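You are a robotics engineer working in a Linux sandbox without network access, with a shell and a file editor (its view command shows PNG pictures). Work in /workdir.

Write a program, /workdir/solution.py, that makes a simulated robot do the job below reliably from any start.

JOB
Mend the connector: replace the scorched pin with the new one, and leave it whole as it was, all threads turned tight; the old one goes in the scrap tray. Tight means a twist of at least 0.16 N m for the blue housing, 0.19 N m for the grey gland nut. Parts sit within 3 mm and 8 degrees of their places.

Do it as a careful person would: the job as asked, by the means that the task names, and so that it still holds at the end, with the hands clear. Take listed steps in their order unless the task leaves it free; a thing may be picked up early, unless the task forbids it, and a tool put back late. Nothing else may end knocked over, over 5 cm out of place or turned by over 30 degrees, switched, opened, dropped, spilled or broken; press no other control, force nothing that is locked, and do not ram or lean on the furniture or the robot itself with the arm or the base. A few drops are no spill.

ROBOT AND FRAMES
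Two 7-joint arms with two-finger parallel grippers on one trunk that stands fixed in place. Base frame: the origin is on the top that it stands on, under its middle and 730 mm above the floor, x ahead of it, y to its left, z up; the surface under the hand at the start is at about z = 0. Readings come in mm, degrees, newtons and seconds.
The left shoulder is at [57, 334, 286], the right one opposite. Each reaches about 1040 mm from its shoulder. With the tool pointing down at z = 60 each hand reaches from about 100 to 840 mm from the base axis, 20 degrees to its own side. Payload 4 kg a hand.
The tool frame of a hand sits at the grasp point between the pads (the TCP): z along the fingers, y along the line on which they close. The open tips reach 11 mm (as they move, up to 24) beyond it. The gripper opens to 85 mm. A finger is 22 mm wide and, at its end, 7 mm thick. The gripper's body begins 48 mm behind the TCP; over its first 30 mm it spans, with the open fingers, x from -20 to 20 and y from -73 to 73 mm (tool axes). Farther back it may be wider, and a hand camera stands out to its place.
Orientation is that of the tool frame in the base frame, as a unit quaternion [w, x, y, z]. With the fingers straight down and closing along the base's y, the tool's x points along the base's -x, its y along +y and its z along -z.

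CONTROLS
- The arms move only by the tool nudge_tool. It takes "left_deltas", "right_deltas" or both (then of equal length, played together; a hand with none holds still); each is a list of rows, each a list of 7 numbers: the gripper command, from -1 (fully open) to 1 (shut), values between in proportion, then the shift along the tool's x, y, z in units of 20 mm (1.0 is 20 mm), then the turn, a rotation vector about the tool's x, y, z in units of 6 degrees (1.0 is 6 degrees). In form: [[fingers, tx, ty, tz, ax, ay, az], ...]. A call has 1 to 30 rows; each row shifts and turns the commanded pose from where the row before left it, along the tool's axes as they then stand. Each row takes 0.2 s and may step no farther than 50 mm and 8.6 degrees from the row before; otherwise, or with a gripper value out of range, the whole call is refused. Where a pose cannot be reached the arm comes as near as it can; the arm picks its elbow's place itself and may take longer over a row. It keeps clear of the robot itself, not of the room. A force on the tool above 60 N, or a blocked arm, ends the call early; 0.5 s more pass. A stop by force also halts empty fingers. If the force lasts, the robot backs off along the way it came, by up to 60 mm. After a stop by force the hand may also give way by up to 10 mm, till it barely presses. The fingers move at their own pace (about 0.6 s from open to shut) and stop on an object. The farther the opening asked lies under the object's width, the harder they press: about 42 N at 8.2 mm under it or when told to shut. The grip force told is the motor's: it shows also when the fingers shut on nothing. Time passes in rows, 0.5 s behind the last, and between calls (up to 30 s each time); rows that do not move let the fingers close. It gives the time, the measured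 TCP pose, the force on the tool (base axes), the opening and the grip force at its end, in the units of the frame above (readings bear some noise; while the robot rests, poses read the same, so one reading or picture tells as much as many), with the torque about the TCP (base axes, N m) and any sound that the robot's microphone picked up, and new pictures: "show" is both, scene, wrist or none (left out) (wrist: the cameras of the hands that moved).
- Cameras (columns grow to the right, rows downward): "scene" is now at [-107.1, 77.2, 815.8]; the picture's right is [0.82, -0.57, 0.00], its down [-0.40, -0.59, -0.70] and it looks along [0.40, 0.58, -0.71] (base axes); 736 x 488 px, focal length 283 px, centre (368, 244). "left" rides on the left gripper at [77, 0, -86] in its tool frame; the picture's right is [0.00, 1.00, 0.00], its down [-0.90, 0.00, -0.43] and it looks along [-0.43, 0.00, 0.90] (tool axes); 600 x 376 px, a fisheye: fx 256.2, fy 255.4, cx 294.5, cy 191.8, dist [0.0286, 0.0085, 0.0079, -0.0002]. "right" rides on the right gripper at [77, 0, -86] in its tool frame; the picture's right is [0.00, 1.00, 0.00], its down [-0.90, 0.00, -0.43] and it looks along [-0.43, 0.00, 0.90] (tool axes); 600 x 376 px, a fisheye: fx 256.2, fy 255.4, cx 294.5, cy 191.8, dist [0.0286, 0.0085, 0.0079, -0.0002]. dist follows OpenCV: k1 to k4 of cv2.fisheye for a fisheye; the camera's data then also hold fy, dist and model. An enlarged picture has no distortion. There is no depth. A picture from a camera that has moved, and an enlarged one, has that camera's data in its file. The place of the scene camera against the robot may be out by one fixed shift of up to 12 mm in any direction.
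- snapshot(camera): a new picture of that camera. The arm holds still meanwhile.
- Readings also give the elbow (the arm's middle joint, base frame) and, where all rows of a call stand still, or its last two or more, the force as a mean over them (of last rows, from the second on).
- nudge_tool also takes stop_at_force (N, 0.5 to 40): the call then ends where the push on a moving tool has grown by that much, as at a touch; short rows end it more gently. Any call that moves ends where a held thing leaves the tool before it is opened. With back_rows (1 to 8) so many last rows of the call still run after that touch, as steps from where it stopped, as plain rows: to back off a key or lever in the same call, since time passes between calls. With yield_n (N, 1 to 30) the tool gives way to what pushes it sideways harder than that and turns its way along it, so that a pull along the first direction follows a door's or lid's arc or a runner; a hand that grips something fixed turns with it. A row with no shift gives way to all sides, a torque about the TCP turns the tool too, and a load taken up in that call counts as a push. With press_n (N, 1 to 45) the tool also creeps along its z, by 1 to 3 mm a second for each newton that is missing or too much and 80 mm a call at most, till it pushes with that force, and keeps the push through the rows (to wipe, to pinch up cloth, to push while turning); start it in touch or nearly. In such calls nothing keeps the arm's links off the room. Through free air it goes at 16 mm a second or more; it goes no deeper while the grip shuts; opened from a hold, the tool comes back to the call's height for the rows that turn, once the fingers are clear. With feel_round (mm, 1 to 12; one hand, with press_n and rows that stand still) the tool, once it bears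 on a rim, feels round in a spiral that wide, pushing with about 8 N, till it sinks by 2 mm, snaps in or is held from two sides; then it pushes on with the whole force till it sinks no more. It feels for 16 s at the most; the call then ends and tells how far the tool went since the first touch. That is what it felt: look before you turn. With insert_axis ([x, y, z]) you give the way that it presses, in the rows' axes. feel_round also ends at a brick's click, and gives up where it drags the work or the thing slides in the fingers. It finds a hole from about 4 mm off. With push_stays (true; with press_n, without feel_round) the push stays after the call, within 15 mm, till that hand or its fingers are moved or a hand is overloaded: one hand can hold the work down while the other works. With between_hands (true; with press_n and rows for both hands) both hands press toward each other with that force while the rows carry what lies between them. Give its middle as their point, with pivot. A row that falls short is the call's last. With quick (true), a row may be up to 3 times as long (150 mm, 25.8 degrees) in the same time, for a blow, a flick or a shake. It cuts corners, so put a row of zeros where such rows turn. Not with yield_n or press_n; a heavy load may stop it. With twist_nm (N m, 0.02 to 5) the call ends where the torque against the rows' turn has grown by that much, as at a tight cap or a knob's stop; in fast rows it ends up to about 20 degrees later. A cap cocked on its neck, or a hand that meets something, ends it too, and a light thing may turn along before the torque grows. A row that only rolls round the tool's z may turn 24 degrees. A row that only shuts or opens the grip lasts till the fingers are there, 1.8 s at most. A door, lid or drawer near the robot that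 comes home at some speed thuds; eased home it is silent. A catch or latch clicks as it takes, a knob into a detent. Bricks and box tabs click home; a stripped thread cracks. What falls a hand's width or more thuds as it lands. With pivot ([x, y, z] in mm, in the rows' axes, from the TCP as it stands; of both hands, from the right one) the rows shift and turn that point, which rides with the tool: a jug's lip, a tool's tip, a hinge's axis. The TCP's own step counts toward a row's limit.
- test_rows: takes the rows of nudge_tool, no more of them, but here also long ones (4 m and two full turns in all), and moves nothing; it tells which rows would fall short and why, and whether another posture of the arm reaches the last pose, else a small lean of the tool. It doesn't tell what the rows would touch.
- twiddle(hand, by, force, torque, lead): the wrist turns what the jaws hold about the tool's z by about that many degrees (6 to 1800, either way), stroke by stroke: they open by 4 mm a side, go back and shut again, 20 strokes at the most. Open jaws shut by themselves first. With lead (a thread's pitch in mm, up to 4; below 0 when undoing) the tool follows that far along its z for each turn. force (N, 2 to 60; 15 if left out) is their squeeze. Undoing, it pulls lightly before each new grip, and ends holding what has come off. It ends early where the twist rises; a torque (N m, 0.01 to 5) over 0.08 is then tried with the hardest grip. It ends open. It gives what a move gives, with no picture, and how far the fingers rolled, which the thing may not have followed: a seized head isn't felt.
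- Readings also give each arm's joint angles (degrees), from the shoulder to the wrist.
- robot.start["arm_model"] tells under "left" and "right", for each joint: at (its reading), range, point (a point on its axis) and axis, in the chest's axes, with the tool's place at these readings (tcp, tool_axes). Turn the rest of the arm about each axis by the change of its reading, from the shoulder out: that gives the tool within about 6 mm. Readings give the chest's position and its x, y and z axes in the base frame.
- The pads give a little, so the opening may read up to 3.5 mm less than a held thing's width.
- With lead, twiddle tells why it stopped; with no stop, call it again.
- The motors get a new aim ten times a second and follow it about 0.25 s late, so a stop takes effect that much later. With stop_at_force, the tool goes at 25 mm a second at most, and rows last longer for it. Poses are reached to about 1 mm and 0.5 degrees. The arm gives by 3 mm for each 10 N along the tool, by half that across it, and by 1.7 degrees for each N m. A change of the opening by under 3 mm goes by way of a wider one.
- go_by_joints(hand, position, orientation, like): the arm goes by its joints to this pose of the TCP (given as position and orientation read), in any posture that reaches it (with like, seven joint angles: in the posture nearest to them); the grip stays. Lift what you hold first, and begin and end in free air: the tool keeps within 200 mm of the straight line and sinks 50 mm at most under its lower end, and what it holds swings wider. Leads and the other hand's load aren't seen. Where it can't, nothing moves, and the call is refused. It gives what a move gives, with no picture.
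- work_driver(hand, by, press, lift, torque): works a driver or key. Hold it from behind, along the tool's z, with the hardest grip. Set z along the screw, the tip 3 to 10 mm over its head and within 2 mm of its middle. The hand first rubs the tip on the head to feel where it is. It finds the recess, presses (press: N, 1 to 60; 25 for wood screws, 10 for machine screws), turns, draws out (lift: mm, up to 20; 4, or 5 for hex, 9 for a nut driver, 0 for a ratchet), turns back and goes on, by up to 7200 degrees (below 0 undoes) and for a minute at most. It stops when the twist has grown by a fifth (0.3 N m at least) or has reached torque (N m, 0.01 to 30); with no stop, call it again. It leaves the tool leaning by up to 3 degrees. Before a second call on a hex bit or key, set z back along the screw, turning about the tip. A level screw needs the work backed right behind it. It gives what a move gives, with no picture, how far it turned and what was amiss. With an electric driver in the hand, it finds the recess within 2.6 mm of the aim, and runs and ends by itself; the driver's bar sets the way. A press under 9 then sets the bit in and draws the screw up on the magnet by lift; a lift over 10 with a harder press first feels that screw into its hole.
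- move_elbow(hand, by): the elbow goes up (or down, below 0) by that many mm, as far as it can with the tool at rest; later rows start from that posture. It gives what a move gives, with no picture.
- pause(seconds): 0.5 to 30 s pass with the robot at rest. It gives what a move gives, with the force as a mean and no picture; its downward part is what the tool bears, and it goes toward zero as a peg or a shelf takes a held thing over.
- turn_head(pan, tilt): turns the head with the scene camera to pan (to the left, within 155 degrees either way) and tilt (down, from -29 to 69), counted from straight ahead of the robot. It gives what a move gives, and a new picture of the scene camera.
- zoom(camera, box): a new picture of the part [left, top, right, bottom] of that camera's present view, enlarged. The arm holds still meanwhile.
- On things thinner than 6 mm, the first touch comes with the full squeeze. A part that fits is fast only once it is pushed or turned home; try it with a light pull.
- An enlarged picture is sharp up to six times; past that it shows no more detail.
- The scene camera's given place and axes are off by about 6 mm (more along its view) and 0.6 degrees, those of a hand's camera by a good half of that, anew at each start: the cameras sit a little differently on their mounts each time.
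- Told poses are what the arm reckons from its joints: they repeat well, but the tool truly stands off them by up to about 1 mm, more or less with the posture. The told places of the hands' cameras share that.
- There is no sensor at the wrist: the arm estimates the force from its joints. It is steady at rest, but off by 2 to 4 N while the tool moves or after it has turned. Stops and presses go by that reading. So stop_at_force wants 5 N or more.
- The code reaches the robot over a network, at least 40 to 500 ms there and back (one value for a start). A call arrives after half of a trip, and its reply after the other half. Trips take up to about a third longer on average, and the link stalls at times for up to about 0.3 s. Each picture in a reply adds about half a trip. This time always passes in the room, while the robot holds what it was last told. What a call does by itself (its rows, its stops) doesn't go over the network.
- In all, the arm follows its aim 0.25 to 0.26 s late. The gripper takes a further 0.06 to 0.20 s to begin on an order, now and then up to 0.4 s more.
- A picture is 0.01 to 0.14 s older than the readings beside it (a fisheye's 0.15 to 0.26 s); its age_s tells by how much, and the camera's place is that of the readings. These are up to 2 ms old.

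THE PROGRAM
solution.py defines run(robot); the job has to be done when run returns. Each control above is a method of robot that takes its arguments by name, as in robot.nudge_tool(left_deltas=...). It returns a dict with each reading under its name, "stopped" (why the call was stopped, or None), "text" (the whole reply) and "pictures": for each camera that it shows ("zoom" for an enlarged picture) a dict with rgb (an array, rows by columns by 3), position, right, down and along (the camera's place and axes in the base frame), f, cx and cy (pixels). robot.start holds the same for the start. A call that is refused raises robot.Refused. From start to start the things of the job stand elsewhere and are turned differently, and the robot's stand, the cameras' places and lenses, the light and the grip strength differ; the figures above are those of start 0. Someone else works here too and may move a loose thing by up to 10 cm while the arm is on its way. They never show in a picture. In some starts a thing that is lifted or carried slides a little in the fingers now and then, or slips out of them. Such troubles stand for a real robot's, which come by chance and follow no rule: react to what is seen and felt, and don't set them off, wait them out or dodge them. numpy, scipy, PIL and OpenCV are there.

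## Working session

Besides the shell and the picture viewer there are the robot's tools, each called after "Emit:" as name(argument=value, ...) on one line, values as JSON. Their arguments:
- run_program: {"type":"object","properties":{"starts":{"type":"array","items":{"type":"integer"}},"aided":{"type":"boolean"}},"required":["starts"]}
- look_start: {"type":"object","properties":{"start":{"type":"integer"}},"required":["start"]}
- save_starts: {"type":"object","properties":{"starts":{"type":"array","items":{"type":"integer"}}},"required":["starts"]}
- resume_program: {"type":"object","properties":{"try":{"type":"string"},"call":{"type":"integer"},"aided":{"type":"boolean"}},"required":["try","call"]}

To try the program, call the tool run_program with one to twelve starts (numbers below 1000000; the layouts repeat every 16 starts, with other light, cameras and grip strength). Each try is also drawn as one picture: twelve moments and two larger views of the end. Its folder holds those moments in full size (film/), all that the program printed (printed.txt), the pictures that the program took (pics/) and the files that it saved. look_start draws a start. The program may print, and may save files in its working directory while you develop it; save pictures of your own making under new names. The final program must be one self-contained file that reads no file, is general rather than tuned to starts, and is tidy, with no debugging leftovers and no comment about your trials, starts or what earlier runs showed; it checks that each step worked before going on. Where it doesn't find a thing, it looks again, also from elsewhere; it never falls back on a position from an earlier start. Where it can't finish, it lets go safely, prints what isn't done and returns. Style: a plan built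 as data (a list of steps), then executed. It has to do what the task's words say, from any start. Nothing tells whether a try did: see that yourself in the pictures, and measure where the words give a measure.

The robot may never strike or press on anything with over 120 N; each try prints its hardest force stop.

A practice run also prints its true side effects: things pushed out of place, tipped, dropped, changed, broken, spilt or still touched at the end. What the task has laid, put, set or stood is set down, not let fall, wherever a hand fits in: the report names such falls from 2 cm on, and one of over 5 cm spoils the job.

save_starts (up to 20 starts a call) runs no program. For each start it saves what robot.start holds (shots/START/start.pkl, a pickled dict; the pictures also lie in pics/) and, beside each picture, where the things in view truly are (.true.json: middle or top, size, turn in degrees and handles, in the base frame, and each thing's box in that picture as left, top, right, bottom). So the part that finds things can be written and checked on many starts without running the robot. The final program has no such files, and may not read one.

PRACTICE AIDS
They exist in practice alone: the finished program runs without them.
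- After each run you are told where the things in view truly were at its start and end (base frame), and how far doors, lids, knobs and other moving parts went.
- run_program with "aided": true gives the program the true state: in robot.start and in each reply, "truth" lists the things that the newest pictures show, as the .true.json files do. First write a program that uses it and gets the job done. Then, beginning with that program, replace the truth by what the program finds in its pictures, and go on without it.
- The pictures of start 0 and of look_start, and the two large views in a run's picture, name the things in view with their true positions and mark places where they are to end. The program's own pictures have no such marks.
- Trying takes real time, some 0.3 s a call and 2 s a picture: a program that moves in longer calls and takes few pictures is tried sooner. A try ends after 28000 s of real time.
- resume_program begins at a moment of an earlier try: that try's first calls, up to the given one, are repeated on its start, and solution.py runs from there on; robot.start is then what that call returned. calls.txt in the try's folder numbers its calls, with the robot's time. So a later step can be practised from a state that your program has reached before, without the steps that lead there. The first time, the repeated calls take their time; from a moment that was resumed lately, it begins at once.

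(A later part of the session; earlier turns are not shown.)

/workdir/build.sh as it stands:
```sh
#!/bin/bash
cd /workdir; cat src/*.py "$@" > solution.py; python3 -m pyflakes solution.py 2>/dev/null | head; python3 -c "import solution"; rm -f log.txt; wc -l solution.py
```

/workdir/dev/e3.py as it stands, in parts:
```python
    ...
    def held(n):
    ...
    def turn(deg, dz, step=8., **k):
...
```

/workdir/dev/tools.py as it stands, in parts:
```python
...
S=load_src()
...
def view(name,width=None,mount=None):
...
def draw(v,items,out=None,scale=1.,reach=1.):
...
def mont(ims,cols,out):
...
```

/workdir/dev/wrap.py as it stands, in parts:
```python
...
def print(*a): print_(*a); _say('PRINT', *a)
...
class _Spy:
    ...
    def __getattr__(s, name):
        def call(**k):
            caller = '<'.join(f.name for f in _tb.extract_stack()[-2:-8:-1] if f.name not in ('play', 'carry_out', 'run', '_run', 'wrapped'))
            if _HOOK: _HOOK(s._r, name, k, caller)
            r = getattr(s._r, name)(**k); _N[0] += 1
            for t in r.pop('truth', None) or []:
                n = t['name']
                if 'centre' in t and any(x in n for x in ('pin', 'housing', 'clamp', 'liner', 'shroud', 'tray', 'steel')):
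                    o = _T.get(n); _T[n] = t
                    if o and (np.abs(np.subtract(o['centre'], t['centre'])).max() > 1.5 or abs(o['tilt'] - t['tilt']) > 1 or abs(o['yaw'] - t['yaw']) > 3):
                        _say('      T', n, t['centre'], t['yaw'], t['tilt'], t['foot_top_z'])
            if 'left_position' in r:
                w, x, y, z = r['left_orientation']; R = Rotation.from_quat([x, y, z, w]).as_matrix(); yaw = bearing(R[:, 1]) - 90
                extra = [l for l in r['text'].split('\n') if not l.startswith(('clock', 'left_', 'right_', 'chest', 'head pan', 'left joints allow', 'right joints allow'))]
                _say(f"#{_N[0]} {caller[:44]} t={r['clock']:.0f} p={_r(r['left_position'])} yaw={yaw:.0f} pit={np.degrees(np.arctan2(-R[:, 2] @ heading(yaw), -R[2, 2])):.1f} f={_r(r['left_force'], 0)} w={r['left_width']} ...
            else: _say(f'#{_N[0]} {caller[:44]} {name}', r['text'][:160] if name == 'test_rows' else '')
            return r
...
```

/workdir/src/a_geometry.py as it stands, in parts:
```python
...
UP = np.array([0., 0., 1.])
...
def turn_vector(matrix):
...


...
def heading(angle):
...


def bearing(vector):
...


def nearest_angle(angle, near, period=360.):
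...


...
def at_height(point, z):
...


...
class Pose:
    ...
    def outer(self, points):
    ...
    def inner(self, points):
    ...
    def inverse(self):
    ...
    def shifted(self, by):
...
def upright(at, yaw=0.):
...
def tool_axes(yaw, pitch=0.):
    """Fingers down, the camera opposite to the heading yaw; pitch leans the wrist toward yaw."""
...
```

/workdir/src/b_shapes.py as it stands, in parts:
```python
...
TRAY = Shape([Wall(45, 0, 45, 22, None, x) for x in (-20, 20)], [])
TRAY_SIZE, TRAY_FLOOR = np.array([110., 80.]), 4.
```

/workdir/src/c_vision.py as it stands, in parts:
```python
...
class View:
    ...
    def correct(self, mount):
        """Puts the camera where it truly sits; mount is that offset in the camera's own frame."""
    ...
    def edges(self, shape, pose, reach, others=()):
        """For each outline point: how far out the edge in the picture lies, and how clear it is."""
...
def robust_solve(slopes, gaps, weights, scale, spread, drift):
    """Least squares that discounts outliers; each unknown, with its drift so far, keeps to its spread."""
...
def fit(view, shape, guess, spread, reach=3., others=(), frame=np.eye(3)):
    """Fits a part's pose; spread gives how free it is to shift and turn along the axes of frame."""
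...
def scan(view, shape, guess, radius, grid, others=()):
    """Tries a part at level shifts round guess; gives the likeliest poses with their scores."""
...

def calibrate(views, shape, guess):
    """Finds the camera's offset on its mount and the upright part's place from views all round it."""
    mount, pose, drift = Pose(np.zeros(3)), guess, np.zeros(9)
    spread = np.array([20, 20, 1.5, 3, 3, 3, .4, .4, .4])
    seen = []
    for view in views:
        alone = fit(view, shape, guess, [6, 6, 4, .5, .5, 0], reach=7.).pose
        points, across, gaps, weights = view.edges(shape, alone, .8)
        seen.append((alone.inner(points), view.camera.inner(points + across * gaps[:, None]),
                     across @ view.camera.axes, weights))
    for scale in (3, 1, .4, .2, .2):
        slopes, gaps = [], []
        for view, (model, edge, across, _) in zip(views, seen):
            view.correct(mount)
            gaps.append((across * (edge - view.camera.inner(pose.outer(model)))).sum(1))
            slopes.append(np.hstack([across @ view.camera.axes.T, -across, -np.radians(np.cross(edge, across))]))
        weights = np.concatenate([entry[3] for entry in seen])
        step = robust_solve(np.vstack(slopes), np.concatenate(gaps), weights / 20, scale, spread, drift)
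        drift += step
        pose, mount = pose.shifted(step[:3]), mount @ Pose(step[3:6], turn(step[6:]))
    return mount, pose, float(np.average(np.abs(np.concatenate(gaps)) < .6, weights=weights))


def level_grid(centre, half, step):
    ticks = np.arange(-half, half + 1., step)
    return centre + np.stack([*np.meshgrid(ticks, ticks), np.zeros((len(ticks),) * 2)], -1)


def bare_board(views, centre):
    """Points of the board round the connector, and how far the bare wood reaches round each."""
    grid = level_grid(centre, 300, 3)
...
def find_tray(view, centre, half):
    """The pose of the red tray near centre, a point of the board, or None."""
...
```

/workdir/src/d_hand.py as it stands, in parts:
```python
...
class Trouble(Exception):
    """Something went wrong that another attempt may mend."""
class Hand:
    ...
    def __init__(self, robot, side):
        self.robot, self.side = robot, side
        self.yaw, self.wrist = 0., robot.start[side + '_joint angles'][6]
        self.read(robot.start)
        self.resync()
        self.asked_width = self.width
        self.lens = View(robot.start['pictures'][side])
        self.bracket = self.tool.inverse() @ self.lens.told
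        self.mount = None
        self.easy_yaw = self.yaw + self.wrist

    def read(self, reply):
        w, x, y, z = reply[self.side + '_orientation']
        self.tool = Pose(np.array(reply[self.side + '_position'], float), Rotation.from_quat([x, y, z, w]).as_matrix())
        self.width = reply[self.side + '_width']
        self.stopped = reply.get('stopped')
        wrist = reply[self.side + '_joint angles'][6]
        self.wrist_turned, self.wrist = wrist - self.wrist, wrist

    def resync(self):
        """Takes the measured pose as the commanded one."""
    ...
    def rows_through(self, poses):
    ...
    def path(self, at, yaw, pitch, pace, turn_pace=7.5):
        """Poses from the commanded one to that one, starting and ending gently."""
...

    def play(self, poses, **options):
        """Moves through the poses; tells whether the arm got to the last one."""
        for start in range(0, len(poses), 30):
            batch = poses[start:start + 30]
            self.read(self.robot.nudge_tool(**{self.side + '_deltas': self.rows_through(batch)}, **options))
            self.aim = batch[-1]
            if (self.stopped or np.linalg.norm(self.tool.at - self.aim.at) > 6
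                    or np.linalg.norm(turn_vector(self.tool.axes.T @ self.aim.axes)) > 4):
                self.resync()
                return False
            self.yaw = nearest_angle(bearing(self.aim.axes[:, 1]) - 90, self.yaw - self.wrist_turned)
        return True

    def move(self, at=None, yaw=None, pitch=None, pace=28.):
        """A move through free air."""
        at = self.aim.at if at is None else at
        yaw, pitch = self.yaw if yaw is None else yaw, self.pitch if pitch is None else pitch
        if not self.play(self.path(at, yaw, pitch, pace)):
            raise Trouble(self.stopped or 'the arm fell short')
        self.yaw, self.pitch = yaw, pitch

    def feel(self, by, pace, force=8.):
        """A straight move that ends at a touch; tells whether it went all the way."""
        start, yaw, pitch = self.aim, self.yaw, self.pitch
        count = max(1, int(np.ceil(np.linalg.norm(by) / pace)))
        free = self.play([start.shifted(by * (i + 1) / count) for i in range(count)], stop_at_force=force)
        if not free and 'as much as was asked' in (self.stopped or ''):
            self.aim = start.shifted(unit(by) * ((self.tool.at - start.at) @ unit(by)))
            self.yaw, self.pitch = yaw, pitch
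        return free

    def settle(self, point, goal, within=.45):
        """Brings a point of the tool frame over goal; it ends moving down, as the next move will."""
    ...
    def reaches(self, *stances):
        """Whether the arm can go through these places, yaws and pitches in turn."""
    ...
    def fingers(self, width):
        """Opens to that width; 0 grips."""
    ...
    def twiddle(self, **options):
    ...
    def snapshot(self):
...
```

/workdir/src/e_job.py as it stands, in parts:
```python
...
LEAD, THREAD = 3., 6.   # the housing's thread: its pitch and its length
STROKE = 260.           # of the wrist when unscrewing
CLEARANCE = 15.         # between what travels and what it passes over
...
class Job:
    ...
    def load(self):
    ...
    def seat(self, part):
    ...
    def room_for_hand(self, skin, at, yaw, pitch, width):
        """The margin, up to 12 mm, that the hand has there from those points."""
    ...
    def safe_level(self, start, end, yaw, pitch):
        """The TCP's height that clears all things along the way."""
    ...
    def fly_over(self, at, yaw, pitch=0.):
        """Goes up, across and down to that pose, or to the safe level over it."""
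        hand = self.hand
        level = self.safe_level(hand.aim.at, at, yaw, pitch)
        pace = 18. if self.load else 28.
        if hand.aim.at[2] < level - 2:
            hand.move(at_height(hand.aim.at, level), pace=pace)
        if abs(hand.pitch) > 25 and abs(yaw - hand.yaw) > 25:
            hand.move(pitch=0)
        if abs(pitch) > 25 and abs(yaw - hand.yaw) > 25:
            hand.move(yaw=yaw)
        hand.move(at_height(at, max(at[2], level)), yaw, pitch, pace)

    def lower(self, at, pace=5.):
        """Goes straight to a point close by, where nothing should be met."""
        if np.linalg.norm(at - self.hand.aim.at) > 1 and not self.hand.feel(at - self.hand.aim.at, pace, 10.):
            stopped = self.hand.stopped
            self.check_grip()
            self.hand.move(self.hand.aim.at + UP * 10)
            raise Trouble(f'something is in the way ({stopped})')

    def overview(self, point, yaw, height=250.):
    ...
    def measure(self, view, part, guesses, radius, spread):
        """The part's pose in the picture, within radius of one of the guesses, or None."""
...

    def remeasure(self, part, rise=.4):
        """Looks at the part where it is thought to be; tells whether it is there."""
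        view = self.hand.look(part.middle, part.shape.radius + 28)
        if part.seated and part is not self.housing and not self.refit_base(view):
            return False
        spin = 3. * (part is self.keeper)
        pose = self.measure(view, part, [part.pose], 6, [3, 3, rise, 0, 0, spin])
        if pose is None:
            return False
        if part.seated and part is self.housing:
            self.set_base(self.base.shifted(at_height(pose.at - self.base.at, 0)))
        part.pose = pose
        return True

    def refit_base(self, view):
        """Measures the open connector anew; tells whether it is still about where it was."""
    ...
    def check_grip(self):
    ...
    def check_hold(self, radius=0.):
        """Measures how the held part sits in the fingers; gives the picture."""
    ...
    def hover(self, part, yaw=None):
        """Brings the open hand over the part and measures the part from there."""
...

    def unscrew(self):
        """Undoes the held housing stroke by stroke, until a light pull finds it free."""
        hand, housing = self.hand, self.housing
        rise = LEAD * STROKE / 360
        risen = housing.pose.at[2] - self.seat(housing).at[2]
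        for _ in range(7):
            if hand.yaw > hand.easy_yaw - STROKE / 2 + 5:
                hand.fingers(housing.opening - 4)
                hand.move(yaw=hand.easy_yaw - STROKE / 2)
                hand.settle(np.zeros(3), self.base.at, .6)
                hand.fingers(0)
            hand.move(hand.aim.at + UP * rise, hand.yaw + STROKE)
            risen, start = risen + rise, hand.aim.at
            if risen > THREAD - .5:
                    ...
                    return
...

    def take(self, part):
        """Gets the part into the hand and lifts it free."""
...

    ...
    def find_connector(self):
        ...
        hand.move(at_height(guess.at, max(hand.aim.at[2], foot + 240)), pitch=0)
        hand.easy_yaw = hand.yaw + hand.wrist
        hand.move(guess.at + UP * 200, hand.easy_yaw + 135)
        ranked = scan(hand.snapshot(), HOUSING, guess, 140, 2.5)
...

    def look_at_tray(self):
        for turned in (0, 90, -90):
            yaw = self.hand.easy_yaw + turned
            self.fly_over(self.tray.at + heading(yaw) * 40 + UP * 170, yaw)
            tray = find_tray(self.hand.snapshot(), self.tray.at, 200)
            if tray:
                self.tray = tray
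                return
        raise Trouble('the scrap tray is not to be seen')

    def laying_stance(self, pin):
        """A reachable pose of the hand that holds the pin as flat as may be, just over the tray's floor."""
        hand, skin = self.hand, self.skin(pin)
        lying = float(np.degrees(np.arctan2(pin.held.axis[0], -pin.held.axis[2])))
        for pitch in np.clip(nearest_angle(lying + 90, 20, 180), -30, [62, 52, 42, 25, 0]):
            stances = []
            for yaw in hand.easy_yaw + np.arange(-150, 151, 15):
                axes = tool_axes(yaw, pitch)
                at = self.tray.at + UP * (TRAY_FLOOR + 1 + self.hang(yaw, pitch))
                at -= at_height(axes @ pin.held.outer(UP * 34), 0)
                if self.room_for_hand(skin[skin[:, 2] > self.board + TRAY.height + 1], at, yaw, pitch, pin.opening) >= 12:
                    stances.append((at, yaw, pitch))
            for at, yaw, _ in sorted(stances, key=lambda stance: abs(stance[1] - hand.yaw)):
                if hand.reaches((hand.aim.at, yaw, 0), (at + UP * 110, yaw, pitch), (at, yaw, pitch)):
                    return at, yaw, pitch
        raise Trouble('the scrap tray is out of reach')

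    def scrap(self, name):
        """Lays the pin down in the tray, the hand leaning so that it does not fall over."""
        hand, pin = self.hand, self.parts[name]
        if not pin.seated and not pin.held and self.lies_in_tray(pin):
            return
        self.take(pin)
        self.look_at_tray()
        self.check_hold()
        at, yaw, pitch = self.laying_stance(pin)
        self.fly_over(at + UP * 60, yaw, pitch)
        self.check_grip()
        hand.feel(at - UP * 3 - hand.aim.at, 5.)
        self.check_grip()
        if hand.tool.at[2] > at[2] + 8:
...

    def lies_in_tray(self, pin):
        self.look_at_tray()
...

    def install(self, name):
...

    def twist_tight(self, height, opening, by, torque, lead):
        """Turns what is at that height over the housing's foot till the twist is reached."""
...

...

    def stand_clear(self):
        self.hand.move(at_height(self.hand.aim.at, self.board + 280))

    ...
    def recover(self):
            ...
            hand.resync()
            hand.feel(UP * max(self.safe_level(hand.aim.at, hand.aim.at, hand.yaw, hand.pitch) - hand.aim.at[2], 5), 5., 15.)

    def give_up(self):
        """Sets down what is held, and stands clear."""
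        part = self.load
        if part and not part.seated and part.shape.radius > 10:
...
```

Emit:
resume_program(try="020_start18", call=241, aided=true)

```text
start 18: the program ran to its end; ended at 461 s after 27 calls; force stops 0; side effects: none; picture: runs/023_start18/film.png
truly, at the start (base frame, mm): new pin middle [354.0, 495.0, 43.0], turned -135.0 degrees; blue shroud middle [399.0, 619.0, 49.0], turned -135.0 degrees; blue housing middle [400.0, 619.0, 105.0], turned -135.0 degrees; grey gland nut middle [400.0, 619.0, 143.0], turned -135.0 degrees; scrap top [251.0, 541.0, 14.0], turned -135.0 degrees; switch bar leaflet middle [513.0, -32.0, 133.0], turned -135.0 degrees; white face plate middle [332.0, -7.0, 15.0], turned -135.0 degrees; frame rest middle [410.0, 71.0, 5.0], turned -135.0 degrees; grey back box middle [346.0, 134.0, 13.0], turned -135.0 degrees; black grid middle [488.0, 148.0, 15.0], turned -135.0 degrees; cream dimmer knob middle [247.0, 0.0, 8.0], turned -135.0 degrees; red rocker middle [209.0, 39.0, 6.0], turned -135.0 degrees; orange lens middle [205.0, -42.0, 7.0], turned -135.0 degrees; blue rocker middle [166.0, -4.0, 6.0], turned -135.0 degrees; red switch module middle [481.0, 255.0, 13.0], turned -135.0 degrees; blue terminal strip middle [138.0, 53.0, 8.0], turned -135.0 degrees
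truly, at the end (base frame, mm): blue shroud middle [399.0, 618.0, 49.0], turned -139.0 degrees; blue housing middle [399.0, 618.0, 105.0], turned 152.0 degrees; grey gland nut middle [399.0, 618.0, 143.0], turned 152.0 degrees; scorched pin middle [250.0, 536.0, 19.0], turned 81.0 degrees; scrap top [251.0, 541.0, 14.0], turned -135.0 degrees; steel holder middle [399.0, 618.0, 28.0], turned -139.0 degrees; repair work board middle [399.0, 618.0, 20.0], turned -135.0 degrees; black skirt ring middle [509.0, 502.0, 14.0], turned -135.0 degrees; scrap tray middle [251.0, 541.0, 21.0], turned -135.0 degrees; brass lamp shell middle [460.0, 453.0, 13.0], turned -135.0 degrees; blue switch module middle [417.0, 403.0, 13.0], turned -135.0 degrees; black skirt ring middle [562.0, 449.0, 14.0], turned -135.0 degrees; switch bar leaflet middle [513.0, -32.0, 133.0], turned -135.0 degrees; brass lamp shell middle [513.0, 400.0, 13.0], turned -135.0 degrees; white outlet module middle [375.0, 361.0, 11.0], turned -135.0 degrees; white face plate middle [332.0, -7.0, 15.0], turned -135.0 degrees
```

```bash
cd /workdir && d=$(ls -d runs/02*_start18 | tail -1); echo $d; tail -12 $d/log.txt | cut -c1-260 | sed 's/\.0\b//g'
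```

```text
runs/023_start18
nudge_tool 411.2 [398.4, 618, 116.5] yaw 11.3 F [-2.2, -1.7, -2.1] M [0.38, -0.56, 0.07] 71.8 None [([399, 618, 107], -4), ([399, 618, 28], -135)]
nudge_tool 412.2 [399.2, 616.8, 116.9] yaw 11.1 F [-2.4, -3.3, -1.7] M [0.62, -0.85, 0.18] 71.8 None [([399, 618, 107], -4), ([399, 618, 28], -135)]
nudge_tool 413.1 [398.3, 617.6, 116.9] yaw 11.3 F [-3, -3.9, -0.9] M [0.68, -0.67, 0.18] 71.8 None [([399, 618, 107], -4), ([399, 618, 28], -135)]
nudge_tool 414.8 [398.4, 618, 117] yaw 11.3 F [-2.4, -4.8, -1.5] M [0.86, -0.71, 0.24] 53.2 None [([399, 618, 107], -4), ([399, 618, 28], -135)]
nudge_tool 419.3 [399.7, 619, 115.8] yaw -113.9 F [4.3, 7.1, 1.7] M [-0.88, 0.18, -0.12] 53.2 None [([399, 618, 106], -129), ([399, 618, 28], -135)]
twiddle 424.2 [399.2, 619.4, 115.4] yaw -133.7 F [2.7, 4.1, 1.9] M [-0.81, 0.38, -0.12] 66.5 None [([399, 618, 106], -149), ([399, 618, 28], -135)]
twiddle 429.3 [399.7, 619, 115.5] yaw -153.8 F [2.3, 1.9, 1.1] M [-0.69, 0.63, -0.06] 67.2 None [([399, 618, 106], -169), ([399, 618, 28], -135)]
twiddle 434.5 [399.7, 618.6, 115.4] yaw -173.7 F [2.1, 2.7, 0.9] M [-0.61, 0.5, -0.17] 67.2 None [([399, 618, 105], 171), ([399, 618, 28], -135)]
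twiddle 446.5 [399.4, 618.1, 115.6] yaw -189.1 F [1.6, 3.7, -1.8] M [-0.75, 0.38, 0.1] 67.2 the twist at the wrist rose to the torque asked for [([399, 618, 105], 154), ([399, 618, 28], -137)]
twiddle 458.4 [399, 617.9, 115.9] yaw -192.1 F [3.2, 3, -0.2] M [-0.89, 0.53, -0.14] 66.5 the twist at the wrist rose to the torque asked for [([399, 618, 105], 152), ([399, 618, 28], -139)]
nudge_tool 459.4 [399, 617.9, 115.9] yaw -192.1 F [2.8, 3.2, -0.4] M [-0.9, 0.47, -0.15] 72.4 None [([399, 618, 105], 152), ([399, 618, 28], -139)]
pause 460.4 [399, 617.9, 115.9] yaw -192.1 F [3.2, 2.6, -0.3] M [-0.86, 0.52, -0.12] 72.4 None [([399, 618, 105], 152), ([399, 618, 28], -139)]
```

```bash
cd /workdir && cat dev/tools.py; cat runs/020_start0/pics/007_zoom.json | cut -c1-600
```

```text
import sys, json, glob, os, cv2, numpy as np
sys.path.insert(0,'/workdir')
def load_src(files=None):
    g={'__name__':'sol'}
    import types
    m=types.ModuleType('sol'); sys.modules['sol']=m
    src=''.join(open(f).read() for f in (files or sorted(glob.glob('/workdir/src/*.py'))))
    exec(compile(src,'sol','exec'),m.__dict__)
    return m
S=load_src()
def picture(name):
    name=name[:-4] if name.endswith('.png') else name
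    p=json.load(open(name+'.json')); p['rgb']=cv2.imread(name+'.png')[:,:,::-1].copy(); return p
CAM=S.Pose(np.array([77.,0,-86]),np.array([[0,1,0],[-.9,0,-.43],[-.43,0,.9]]).T)
u,_,vt=np.linalg.svd(CAM.axes); CAM.axes=u@vt
def view(name,width=None,mount=None):
    v=S.View(picture(name),mount=mount)
    if width is not None: v.tool=v.told@CAM.inverse(); v.width=width
    return v
def draw(v,items,out=None,scale=1.,reach=1.):
    im=cv2.resize(np.ascontiguousarray(v.picture['rgb'][:,:,::-1]),None,fx=scale,fy=scale,interpolation=cv2.INTER_CUBIC)
    for it in items:
        sh,po=it[:2]; ot=it[2] if len(it)>2 else ()
        P,A,g,w=v.edges(sh,po,reach,ot)
        for p,gg,ww in zip(v.project(P),g,w):
            c=(0,255,0) if abs(gg)<.4 and ww>.5 else ((0,255,255) if ww>.5 else (255,0,255))
            cv2.circle(im,tuple(int(x) for x in (p+.5)*scale*16-8),16,c,-1,cv2.LINE_AA,4)
    if out: cv2.imwrite(out,im)
    return im
def mont(ims,cols,out):
    H=max(i.shape[0] for i in ims); W=max(i.shape[1] for i in ims); rows=(len(ims)+cols-1)//cols
    c=np.zeros((rows*H,cols*W,3),np.uint8)
    for k,i in enumerate(ims): c[k//cols*H:k//cols*H+i.shape[0],k%cols*W:k%cols*W+i.shape[1]]=i
    cv2.imwrite(out,c)
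{"position": [321.7, 618.2, 276.7], "right": [-0.0747, 0.9972, 0.0029], "down": [0.9009, 0.0664, 0.429], "along": [0.4276, 0.0346, -0.9034], "f": 887.7, "cx": 297.7, "cy": 283.3, "age_s": 0.197}
```

```bash
cd /workdir && python3 - <<'EOF'
p='src/c_vision.py'; s=open(p).read()
s=s.replace('''        alone = fit(view, shape, guess, [6, 6, 4, .5, .5, 0], reach=7.).pose
''','''        starts = [entry[1] for rise in (-5, 0, 5) for entry in scan(view, shape, guess.shifted(UP * rise), 18, 2.)]
        alone = max((fit(view, shape, start, [5, 5, 5, .5, .5, 0], 4.) for start in starts or [guess]),
                    key=lambda found: found.quality).pose
''')
s=s.replace('''    mount, pose, drift = Pose(np.zeros(3)), guess, np.zeros(9)
    spread = np.array([20, 20, 1.5, 3, 3, 3, .4, .4, .4])''','''    mount, pose, drift = Pose(np.zeros(3)), guess, np.zeros(9)
    spread = np.array([20, 20, 1.5, 3, 3, 3, .4, .4, .4])''')
s=s.replace("for scale in (3, 1, .4, .2, .2):","for scale in (10, 3, 1, .4, .2, .2):")
s=s.replace("step = robust_solve(np.vstack(slopes), np.concatenate(gaps), weights / 20, scale, spread, drift)",
 "step = robust_solve(np.vstack(slopes), np.concatenate(gaps), weights * max(scale, .2) ** 2 * 1.25, scale, spread, drift)")
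open(p,'w').write(s)
EOF
cat > dev/t5.py <<'EOF'
from tools import *
import time
for d,C in (('020_start0',(400,619)),('020_start14',(435.4,583.4)),('020_start9',(400,548)),('020_start13',(400,548)),('020_start18',(400,619)),('020_start19',(400,548)),('019_start1',(400,548))):
    Z=sorted(glob.glob(f'/workdir/runs/{d}/pics/*_zoom.png'))
    for k in range(5 if d in('020_start0','020_start14') else 1):
        vs=[view(z,85) for z in Z[6*k:6*k+6]]
        g=vs[0].tool.at.copy(); g[2]=66
        t=time.time(); m,p,q=S.calibrate(vs,S.HOUSING,S.upright(g))
        print(d,np.round(m.at,2),np.round(S.turn_vector(m.axes),2),np.round(p.at-[*C,66],2),round(q,2),round(time.time()-t,1))
EOF
cd dev && python3 t5.py
```

```text
020_start0 [-5.55 -2.42  4.42] [ 0.05 -0.3   0.01] [-1.14 -0.37  0.49] 0.89 0.7
020_start0 [-5.28 -2.06  3.14] [ 0.08 -0.3   0.01] [-0.93 -0.62  0.43] 0.75 0.7
020_start0 [-5.39 -2.52  3.88] [ 0.03 -0.26  0.03] [-0.81 -0.98  0.21] 0.88 0.7
020_start0 [-5.18 -2.05  3.01] [ 0.09 -0.29  0.01] [-0.97 -0.88  0.41] 0.79 0.6
020_start0 [-5.29 -2.34  3.6 ] [ 0.05 -0.28  0.01] [-0.71 -0.8   0.34] 0.91 0.7
020_start14 [ 4.1  -1.87  1.34] [-0.05  0.17 -0.02] [-1.27 -1.    0.75] 0.92 0.6
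020_start14 [ 4.08 -2.15  1.99] [-0.04  0.22 -0.02] [-1.42 -1.12  0.14] 0.94 0.6
020_start14 [ 3.92 -2.03  1.77] [-0.    0.22 -0.01] [-1.34 -0.98  0.42] 0.82 0.7
020_start14 [ 4.1  -1.77  1.71] [-0.03  0.2  -0.01] [-1.3  -0.96  0.48] 0.94 0.6
020_start14 [ 4.22 -2.1   1.5 ] [-0.04  0.18 -0.03] [-1.27 -0.95  0.38] 0.9 0.5
020_start9 [ 1.34 -1.91 -0.31] [ 0.02  0.07 -0.01] [ 0.   -0.93  0.21] 0.96 0.7
020_start13 [ 1.12 -1.86  5.02] [-0.01  0.05 -0.01] [-0.17  0.45  0.65] 0.95 0.7
020_start18 [-2.49 -0.13 -1.  ] [-0.03 -0.1   0.01] [-0.88 -1.21 -0.58] 0.95 0.5
020_start19 [-0.56  1.66 -5.14] [-0.18 -0.01  0.01] [-0.11  0.1  -0.96] 0.98 0.5
019_start1 [0.19 1.48 0.05] [-0.05 -0.1  -0.03] [-0.7  -0.12 -0.37] 0.97 0.7
```

```bash
cd /workdir && python3 - <<'EOF'
p='src/c_vision.py'; s=open(p).read()
i=s.index('def calibrate'); j=s.index('def level_grid')
s=s[:i]+'''def calibrate(views, shape, guess):
    """Finds the camera's offset on its mount and the upright part's place from views all round it."""
    mount, pose, drift = Pose(np.zeros(3)), guess, np.zeros(9)
    spread = np.array([20, 20, 1.5, 4, 4, 4, .4, .4, .4])
    for rough in (True, False, False):
        seen = []
        for view in views:
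            starts = [pose]
            if rough:
                starts += [entry[1] for rise in (-5, 0, 5) for entry in scan(view, shape, guess.shifted(UP * rise), 18, 2.)]
            alone = max((fit(view, shape, start, [5, 5, 5, .5, .5, 0], 3.) for start in starts),
                        key=lambda found: found.quality).pose
            points, across, gaps, weights = view.edges(shape, alone, .8)
            seen.append((alone.inner(points), view.camera.inner(points + across * gaps[:, None]),
                         across @ view.camera.axes, weights))
        weights = np.concatenate([entry[3] for entry in seen])
        for scale in (10, 3, 1, .4, .2, .2):
            slopes, gaps = [], []
            for view, (model, edge, across, _) in zip(views, seen):
                gaps.append((across * (edge - view.camera.inner(pose.outer(model)))).sum(1))
                slopes.append(np.hstack([across @ view.camera.axes.T, -across, -np.radians(np.cross(edge, across))]))
            step = robust_solve(np.vstack(slopes), np.concatenate(gaps), weights * scale ** 2, scale, spread, drift)
            drift += step
            pose, mount = pose.shifted(step[:3]), mount @ Pose(step[3:6], turn(step[6:]))
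            for view in views:
                view.correct(mount)
    return mount, pose, float(np.average(np.abs(np.concatenate(gaps)) < .6, weights=weights))


'''+s[j:]
open(p,'w').write(s)
EOF
cd dev && python3 t5.py; python3 - <<'EOF'
from tools import *
Z=sorted(glob.glob(f'/workdir/runs/020_start0/pics/*_zoom.png'))
vs=[view(z,85) for z in Z[6:12]]
g=vs[0].tool.at.copy(); g[2]=66
m,p,q=S.calibrate(vs,S.HOUSING,S.upright(g))
mont([draw(v,[(S.HOUSING,p)],scale=.7) for v in vs],3,'/workdir/tmp/a.png')
EOF
```

```text
020_start0 [-5.85 -2.66  4.89] [ 0.03 -0.2  -0.  ] [-1.12 -0.35  0.13] 0.91 1.0
020_start0 [-5.69 -2.29  3.87] [ 0.03 -0.2   0.  ] [-0.87 -0.5   0.2 ] 0.84 1.3
020_start0 [-5.65 -2.65  4.23] [ 0.01 -0.17  0.01] [-0.79 -0.98  0.02] 0.88 1.3
020_start0 [-5.5  -2.22  3.29] [ 0.07 -0.19  0.  ] [-0.93 -0.9   0.24] 0.81 1.0
020_start0 [-5.68 -2.44  4.12] [ 0.04 -0.15  0.01] [-0.71 -0.79  0.11] 0.93 1.2
020_start14 [ 4.28 -1.92  1.44] [-0.04  0.11 -0.01] [-1.25 -1.    0.61] 0.91 1.0
020_start14 [ 4.31 -2.19  2.1 ] [-0.04  0.14 -0.01] [-1.41 -1.12  0.05] 0.92 1.0
020_start14 [ 4.15 -2.14  1.99] [-0.02  0.14 -0.  ] [-1.33 -1.    0.27] 0.83 1.1
020_start14 [ 4.32 -1.87  1.94] [-0.04  0.13 -0.  ] [-1.3  -0.97  0.32] 0.95 1.1
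020_start14 [ 4.44 -2.17  1.67] [-0.05  0.11 -0.02] [-1.26 -0.96  0.25] 0.9 1.1
020_start9 [ 1.41 -1.99 -0.3 ] [-0.    0.05 -0.01] [ 0.01 -0.92  0.18] 0.97 1.0
020_start13 [ 1.18 -2.02  5.54] [-0.03  0.03 -0.01] [-0.16  0.46  0.37] 0.96 1.1
020_start18 [-2.62 -0.06 -1.25] [-0.01 -0.06  0.  ] [-0.89 -1.22 -0.49] 0.94 1.4
020_start19 [-0.58  1.84 -5.61] [-0.14  0.    0.  ] [-0.12  0.07 -0.7 ] 0.97 1.8
019_start1 [0.14 1.56 0.02] [-0.03 -0.08 -0.02] [-0.71 -0.12 -0.3 ] 0.97 1.8
```

View /workdir/tmp/a.png

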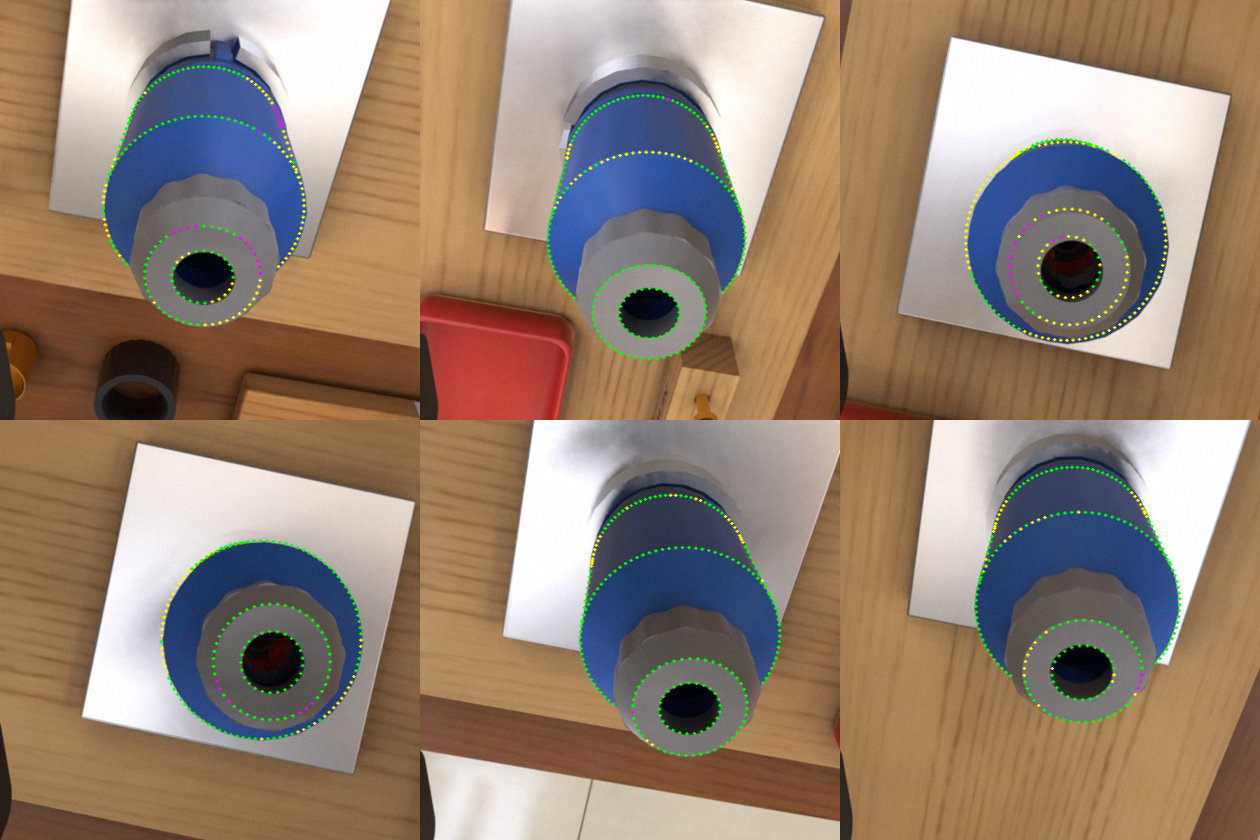

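```bash
cd /workdir && python3 - <<'EOF'
p='src/c_vision.py'; s=open(p).read()
s=s.replace("np.abs(np.concatenate(gaps)) < .6, weights=weights","np.abs(np.concatenate(gaps)) < .8, weights=weights")
open(p,'w').write(s)

p='src/d_hand.py'; s=open(p).read()
i=s.index('    def play'); j=s.index('    def move')
s=s[:i]+'''    def play(self, poses, **options):
        """Moves through the poses; tells whether the arm got to the last one."""
        for start in range(0, len(poses), 30):
            batch = poses[start:start + 30]
            reply = self.robot.nudge_tool(**{self.side + '_deltas': self.rows_through(batch)}, **options)
            self.read(reply)
            miss = self.tool.at - batch[-1].at
            if (self.stopped or 'out of reach' in reply['text'] or np.linalg.norm(miss) > 10
                    or np.linalg.norm(turn_vector(self.tool.axes.T @ batch[-1].axes)) > 4):
                self.resync()
                self.cramped = not self.stopped
                return False
            self.aim = batch[-1].shifted(miss * (np.abs(miss) > 1.7))
            self.yaw = nearest_angle(bearing(self.aim.axes[:, 1]) - 90, self.yaw - self.wrist_turned)
        return True

'''+s[j:]
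s=s.replace('''        wrist = reply[self.side + '_joint angles'][6]
        self.wrist_turned, self.wrist = wrist - self.wrist, wrist
''','''        joints = reply[self.side + '_joint angles']
        self.wrist_turned, self.joints = joints[6] - self.joints[6], joints
''')
s=s.replace("self.yaw, self.wrist = 0., robot.start[side + '_joint angles'][6]","self.yaw, self.joints = 0., robot.start[side + '_joint angles']")
s=s.replace('''        self.mount = None
        self.easy_yaw = self.yaw + self.wrist
''','''        self.mount, self.cramped = None, False
        self.note_posture()

    def note_posture(self):
        """Remembers this posture, and the yaw at which the wrist is in the middle of its range."""
        self.easy_yaw = self.yaw + self.joints[6]
        self.easy_joints = [*self.joints[:6], 0.]

    def relax(self, at):
        """Goes to that point in the remembered posture."""
        x, y, z, w = map(float, Rotation.from_matrix(tool_axes(self.easy_yaw)).as_quat())
        self.read(self.robot.go_by_joints(hand=self.side, position=[*map(float, at)], orientation=[w, x, y, z],
                                          like=self.easy_joints))
        self.yaw, self.wrist_turned, self.cramped = self.easy_yaw, 0., False
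        self.resync()
''')
s=s.replace('''    def feel(self, by, pace, force=8.):
        """A straight move that ends at a touch; tells whether it went all the way."""
''','''    def twist(self, by, lead):
        """Turns clockwise by that angle, following a thread; tells whether nothing hard was met."""
        poses = self.path(self.aim.at - UP * lead * by / 360, self.yaw - by, self.pitch, 28)
        return self.play(poses, twist_nm=.55) if by > 0 else self.play(poses)

    def feel(self, by, pace, force=8.):
        """A straight move that ends at a touch; tells whether it went all the way."""
''')
open(p,'w').write(s)

p='src/e_job.py'; s=open(p).read()
s=s.replace("        hand.easy_yaw = hand.yaw + hand.wrist\n","        hand.note_posture()\n")
s=s.replace("STROKE = 260.           # of the wrist when unscrewing","STROKE = 260.           # of the wrist when screwing\nLEAN = -25.             # of the hand over the tray, away from the shoulder")
s=s.replace('''        if np.linalg.norm(at - self.hand.aim.at) > 1 and not self.hand.feel(at - self.hand.aim.at, pace, 10.):
            stopped = self.hand.stopped
            self.check_grip()
            self.hand.move(self.hand.aim.at + UP * 10)
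            raise Trouble(f'something is in the way ({stopped})')
''','''        hand = self.hand
        for _ in range(2):
            if np.linalg.norm(at - hand.aim.at) > 1 and not hand.feel(at - hand.aim.at, pace, 10.):
                hand.move(hand.aim.at + UP * 10)
                raise Trouble('something is in the way of the hand')
''')
i=s.index('    def unscrew'); j=s.index('    def take')
s=s[:i]+'''    def wind(self, yaw):
        """Lets go of the housing and turns the open hand round it to that yaw."""
        hand = self.hand
        if abs(hand.yaw - yaw) > 5:
            hand.fingers(self.housing.opening)
            hand.move(yaw=yaw)
            hand.settle(np.zeros(3), self.base.at, .6)

    def unscrew(self):
        """Undoes the held housing stroke by stroke, until a light pull finds it free."""
        hand, housing = self.hand, self.housing
        risen = housing.pose.at[2] - self.seat(housing).at[2]
        for _ in range(7):
            self.wind(hand.easy_yaw - STROKE / 2)
            if hand.asked_width:
                hand.fingers(0)
            if not hand.twist(-STROKE, LEAD):
                raise Trouble(hand.stopped or 'the arm fell short')
            risen, start = risen + LEAD * STROKE / 360, hand.aim.at
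            if risen > THREAD - .5:
                housing.held = hand.tool.inverse() @ self.seat(housing).shifted(UP * min(risen, THREAD + .5))
                if hand.feel(UP * 8, .7, 7.):
                    return
                self.check_grip()
                hand.move(start - UP * max(risen - THREAD, 0), pace=2)
                risen = min(risen, THREAD)
        raise Trouble('the housing does not come off its thread')

'''+s[j:]
i=s.index('    def look_at_tray'); j=s.index('    def lies_in_tray')
s=s[:i]+'''    def look_at_tray(self):
        for turned in (35, -35, 0):
            self.fly_over(self.tray.at + UP * 160, self.hand.easy_yaw + turned, LEAN)
            tray = find_tray(self.hand.snapshot(), self.tray.at, 200)
            if tray:
                self.tray = tray
                return
        raise Trouble('the scrap tray is not to be seen')

    def laying_arc(self, pin, yaw):
        """The TCP's way that stands the pin's tip in the tray and then swings the pin down about its tip."""
        axes, toward = tool_axes(yaw, LEAN), -heading(yaw)
        axis, reach = axes @ pin.held.axis, pin.held.inner(UP * 17)[2]
        tip = self.tray.at + UP * (TRAY_FLOOR + 1.5) - toward * pin.shape.height / 2
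        return [tip + reach * (toward * np.sin(tilt) + UP * np.cos(tilt)) - axes @ pin.held.outer(UP * reach)
                for tilt in np.linspace(np.arctan2(axis @ toward, axis[2]), np.radians(74), 14)]

    def laying_yaw(self, pin):
        """A yaw, as near to the tray's length as may be, at which the hand is clear and in reach."""
        hand, skin = self.hand, self.skin(pin)
        skin = skin[skin[:, 2] > self.board + TRAY.height + 1]
        yaws = hand.easy_yaw + np.arange(-90, 91, 7.5)
        for yaw in sorted(yaws, key=lambda yaw: abs(nearest_angle(yaw - self.tray.yaw, 0, 180)) + abs(yaw - hand.easy_yaw) / 2):
            stances = [(at, yaw, LEAN) for at in self.laying_arc(pin, yaw)[::6]]
            if all(self.room_for_hand(skin, *stance, pin.opening) >= 12 for stance in stances) and hand.reaches(*stances):
                return yaw
        raise Trouble('the scrap tray is out of reach')

    def scrap(self, name):
        """Lays the pin down flat in the tray."""
        hand, pin = self.hand, self.parts[name]
        if not pin.seated and not pin.held and self.lies_in_tray(pin):
            return
        self.take(pin)
        self.look_at_tray()
        self.check_hold()
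        yaw = self.laying_yaw(pin)
        arc = self.laying_arc(pin, yaw)
        self.fly_over(arc[0] + UP * 30, yaw, LEAN)
        self.check_grip()
        self.lower(arc[0] + UP * 3)
        hand.play([Pose(at, hand.aim.axes) for at in arc], stop_at_force=12.)
        pin.pose = hand.tool @ pin.held
        hand.fingers(pin.opening)
        pin.held = None
        hand.move(hand.aim.at + UP * 30, pace=10)
        if not self.lies_in_tray(pin):
            raise Trouble('the scorched pin is not in the tray')

'''+s[j:]
i=s.index('    def twist_tight'); j=s.index('    def stand_clear')
s=s[:i]+'''    def surround(self, height, opening):
        """Brings the open fingers round the connector, that high over the housing's foot."""
        hand, housing = self.hand, self.housing
        self.hover(housing, hand.easy_yaw + STROKE / 2)
        at = housing.pose.at + UP * height
        hand.fingers(opening)
        hand.move(at_height(at, hand.aim.at[2]))
        self.lower(at)
        hand.settle(np.zeros(3), at, .6)

    def twist_tight(self, squeeze, torque, lead):
        """Turns on with a light squeeze, so that the holder stays, till the twist has been reached."""
        hand, housing = self.hand, self.housing
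        for force in (squeeze, squeeze, squeeze, squeeze, 2 * squeeze, 3 * squeeze):
            hand.twiddle(by=40, force=force, torque=torque, lead=lead)
            if hand.stopped:
                break
        tight = 'torque' in (hand.stopped or '')
        hand.fingers(housing.opening)
        self.hover(housing, hand.yaw)
        if not tight:
            raise Trouble('the twist does not rise')

    def tighten_housing(self):
        hand, housing = self.hand, self.housing
        self.install(housing.name)
        self.surround(housing.grip, housing.opening)
        angle = (min(housing.pose.at[2] - self.seat(housing).at[2], THREAD) - .6) / LEAD * 360
        strokes = int(np.ceil(angle / STROKE)) if angle > 30 else 0
        for _ in range(strokes):
            hand.fingers(0)
            hand.twist(angle / strokes, LEAD)
            self.wind(hand.easy_yaw + STROKE / 2)
        housing.pose = self.seat(housing)
        self.twist_tight(8, .3, LEAD)
        if housing.pose.at[2] > self.seat(housing).at[2] + 1.5:
            self.take(housing)
            raise Trouble('the housing jammed before it was home')

    def tighten_nut(self):
        self.surround(self.housing.shape.height + 6, 52)
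        self.twist_tight(13, .3, 2)

'''+s[j:]
s=s.replace('''    def remeasure(self, part, rise=.4):
        """Looks at the part where it is thought to be; tells whether it is there."""
''','''    def remeasure(self, part, rise=.4):
        """Looks at the part where it is thought to be; tells whether it is there."""
        threaded = part.seated and part is self.housing
''')
s=s.replace('''        if part.seated and part is not self.housing and not self.refit_base(view):
            return False
        spin = 3. * (part is self.keeper)
        pose = self.measure(view, part, [part.pose], 6, [3, 3, rise, 0, 0, spin])
        if pose is None:
            return False
        if part.seated and part is self.housing:
''','''        if part.seated and not threaded and not self.refit_base(view):
            return False
        guesses = [self.seat(part).shifted(UP * rise) for rise in (0, 3, 6)] if threaded else [part.pose]
        pose = self.measure(view, part, guesses, 6, [3, 3, 3 if threaded else rise, 0, 0, 3. * (part is self.keeper)])
        if pose is None:
            return False
        if threaded:
''')
s=s.replace('''            hand.feel(UP * max(self.safe_level(hand.aim.at, hand.aim.at, hand.yaw, hand.pitch) - hand.aim.at[2], 5), 5., 15.)
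''','''            hand.feel(UP * max(self.safe_level(hand.aim.at, hand.aim.at, hand.yaw, hand.pitch) - hand.aim.at[2], 5), 5., 15.)
        if hand.cramped and not (self.load and self.load.seated):
            hand.feel(UP * max(self.board + 300 - hand.aim.at[2], 5), 10., 15.)
            hand.relax(self.base.at + UP * 300)
''')
open(p,'w').write(s)
p='dev/wrap.py'; s=open(p).read()
s=s.replace('''j7={r['left_joint angles'][6]:.0f}"''','''j={[int(r['left_joint angles'][i]) for i in (0,1,2,6)]}"''')
open(p,'w').write(s)
EOF
./build.sh dev/wrap.py
```

```text
1356 solution.py
```

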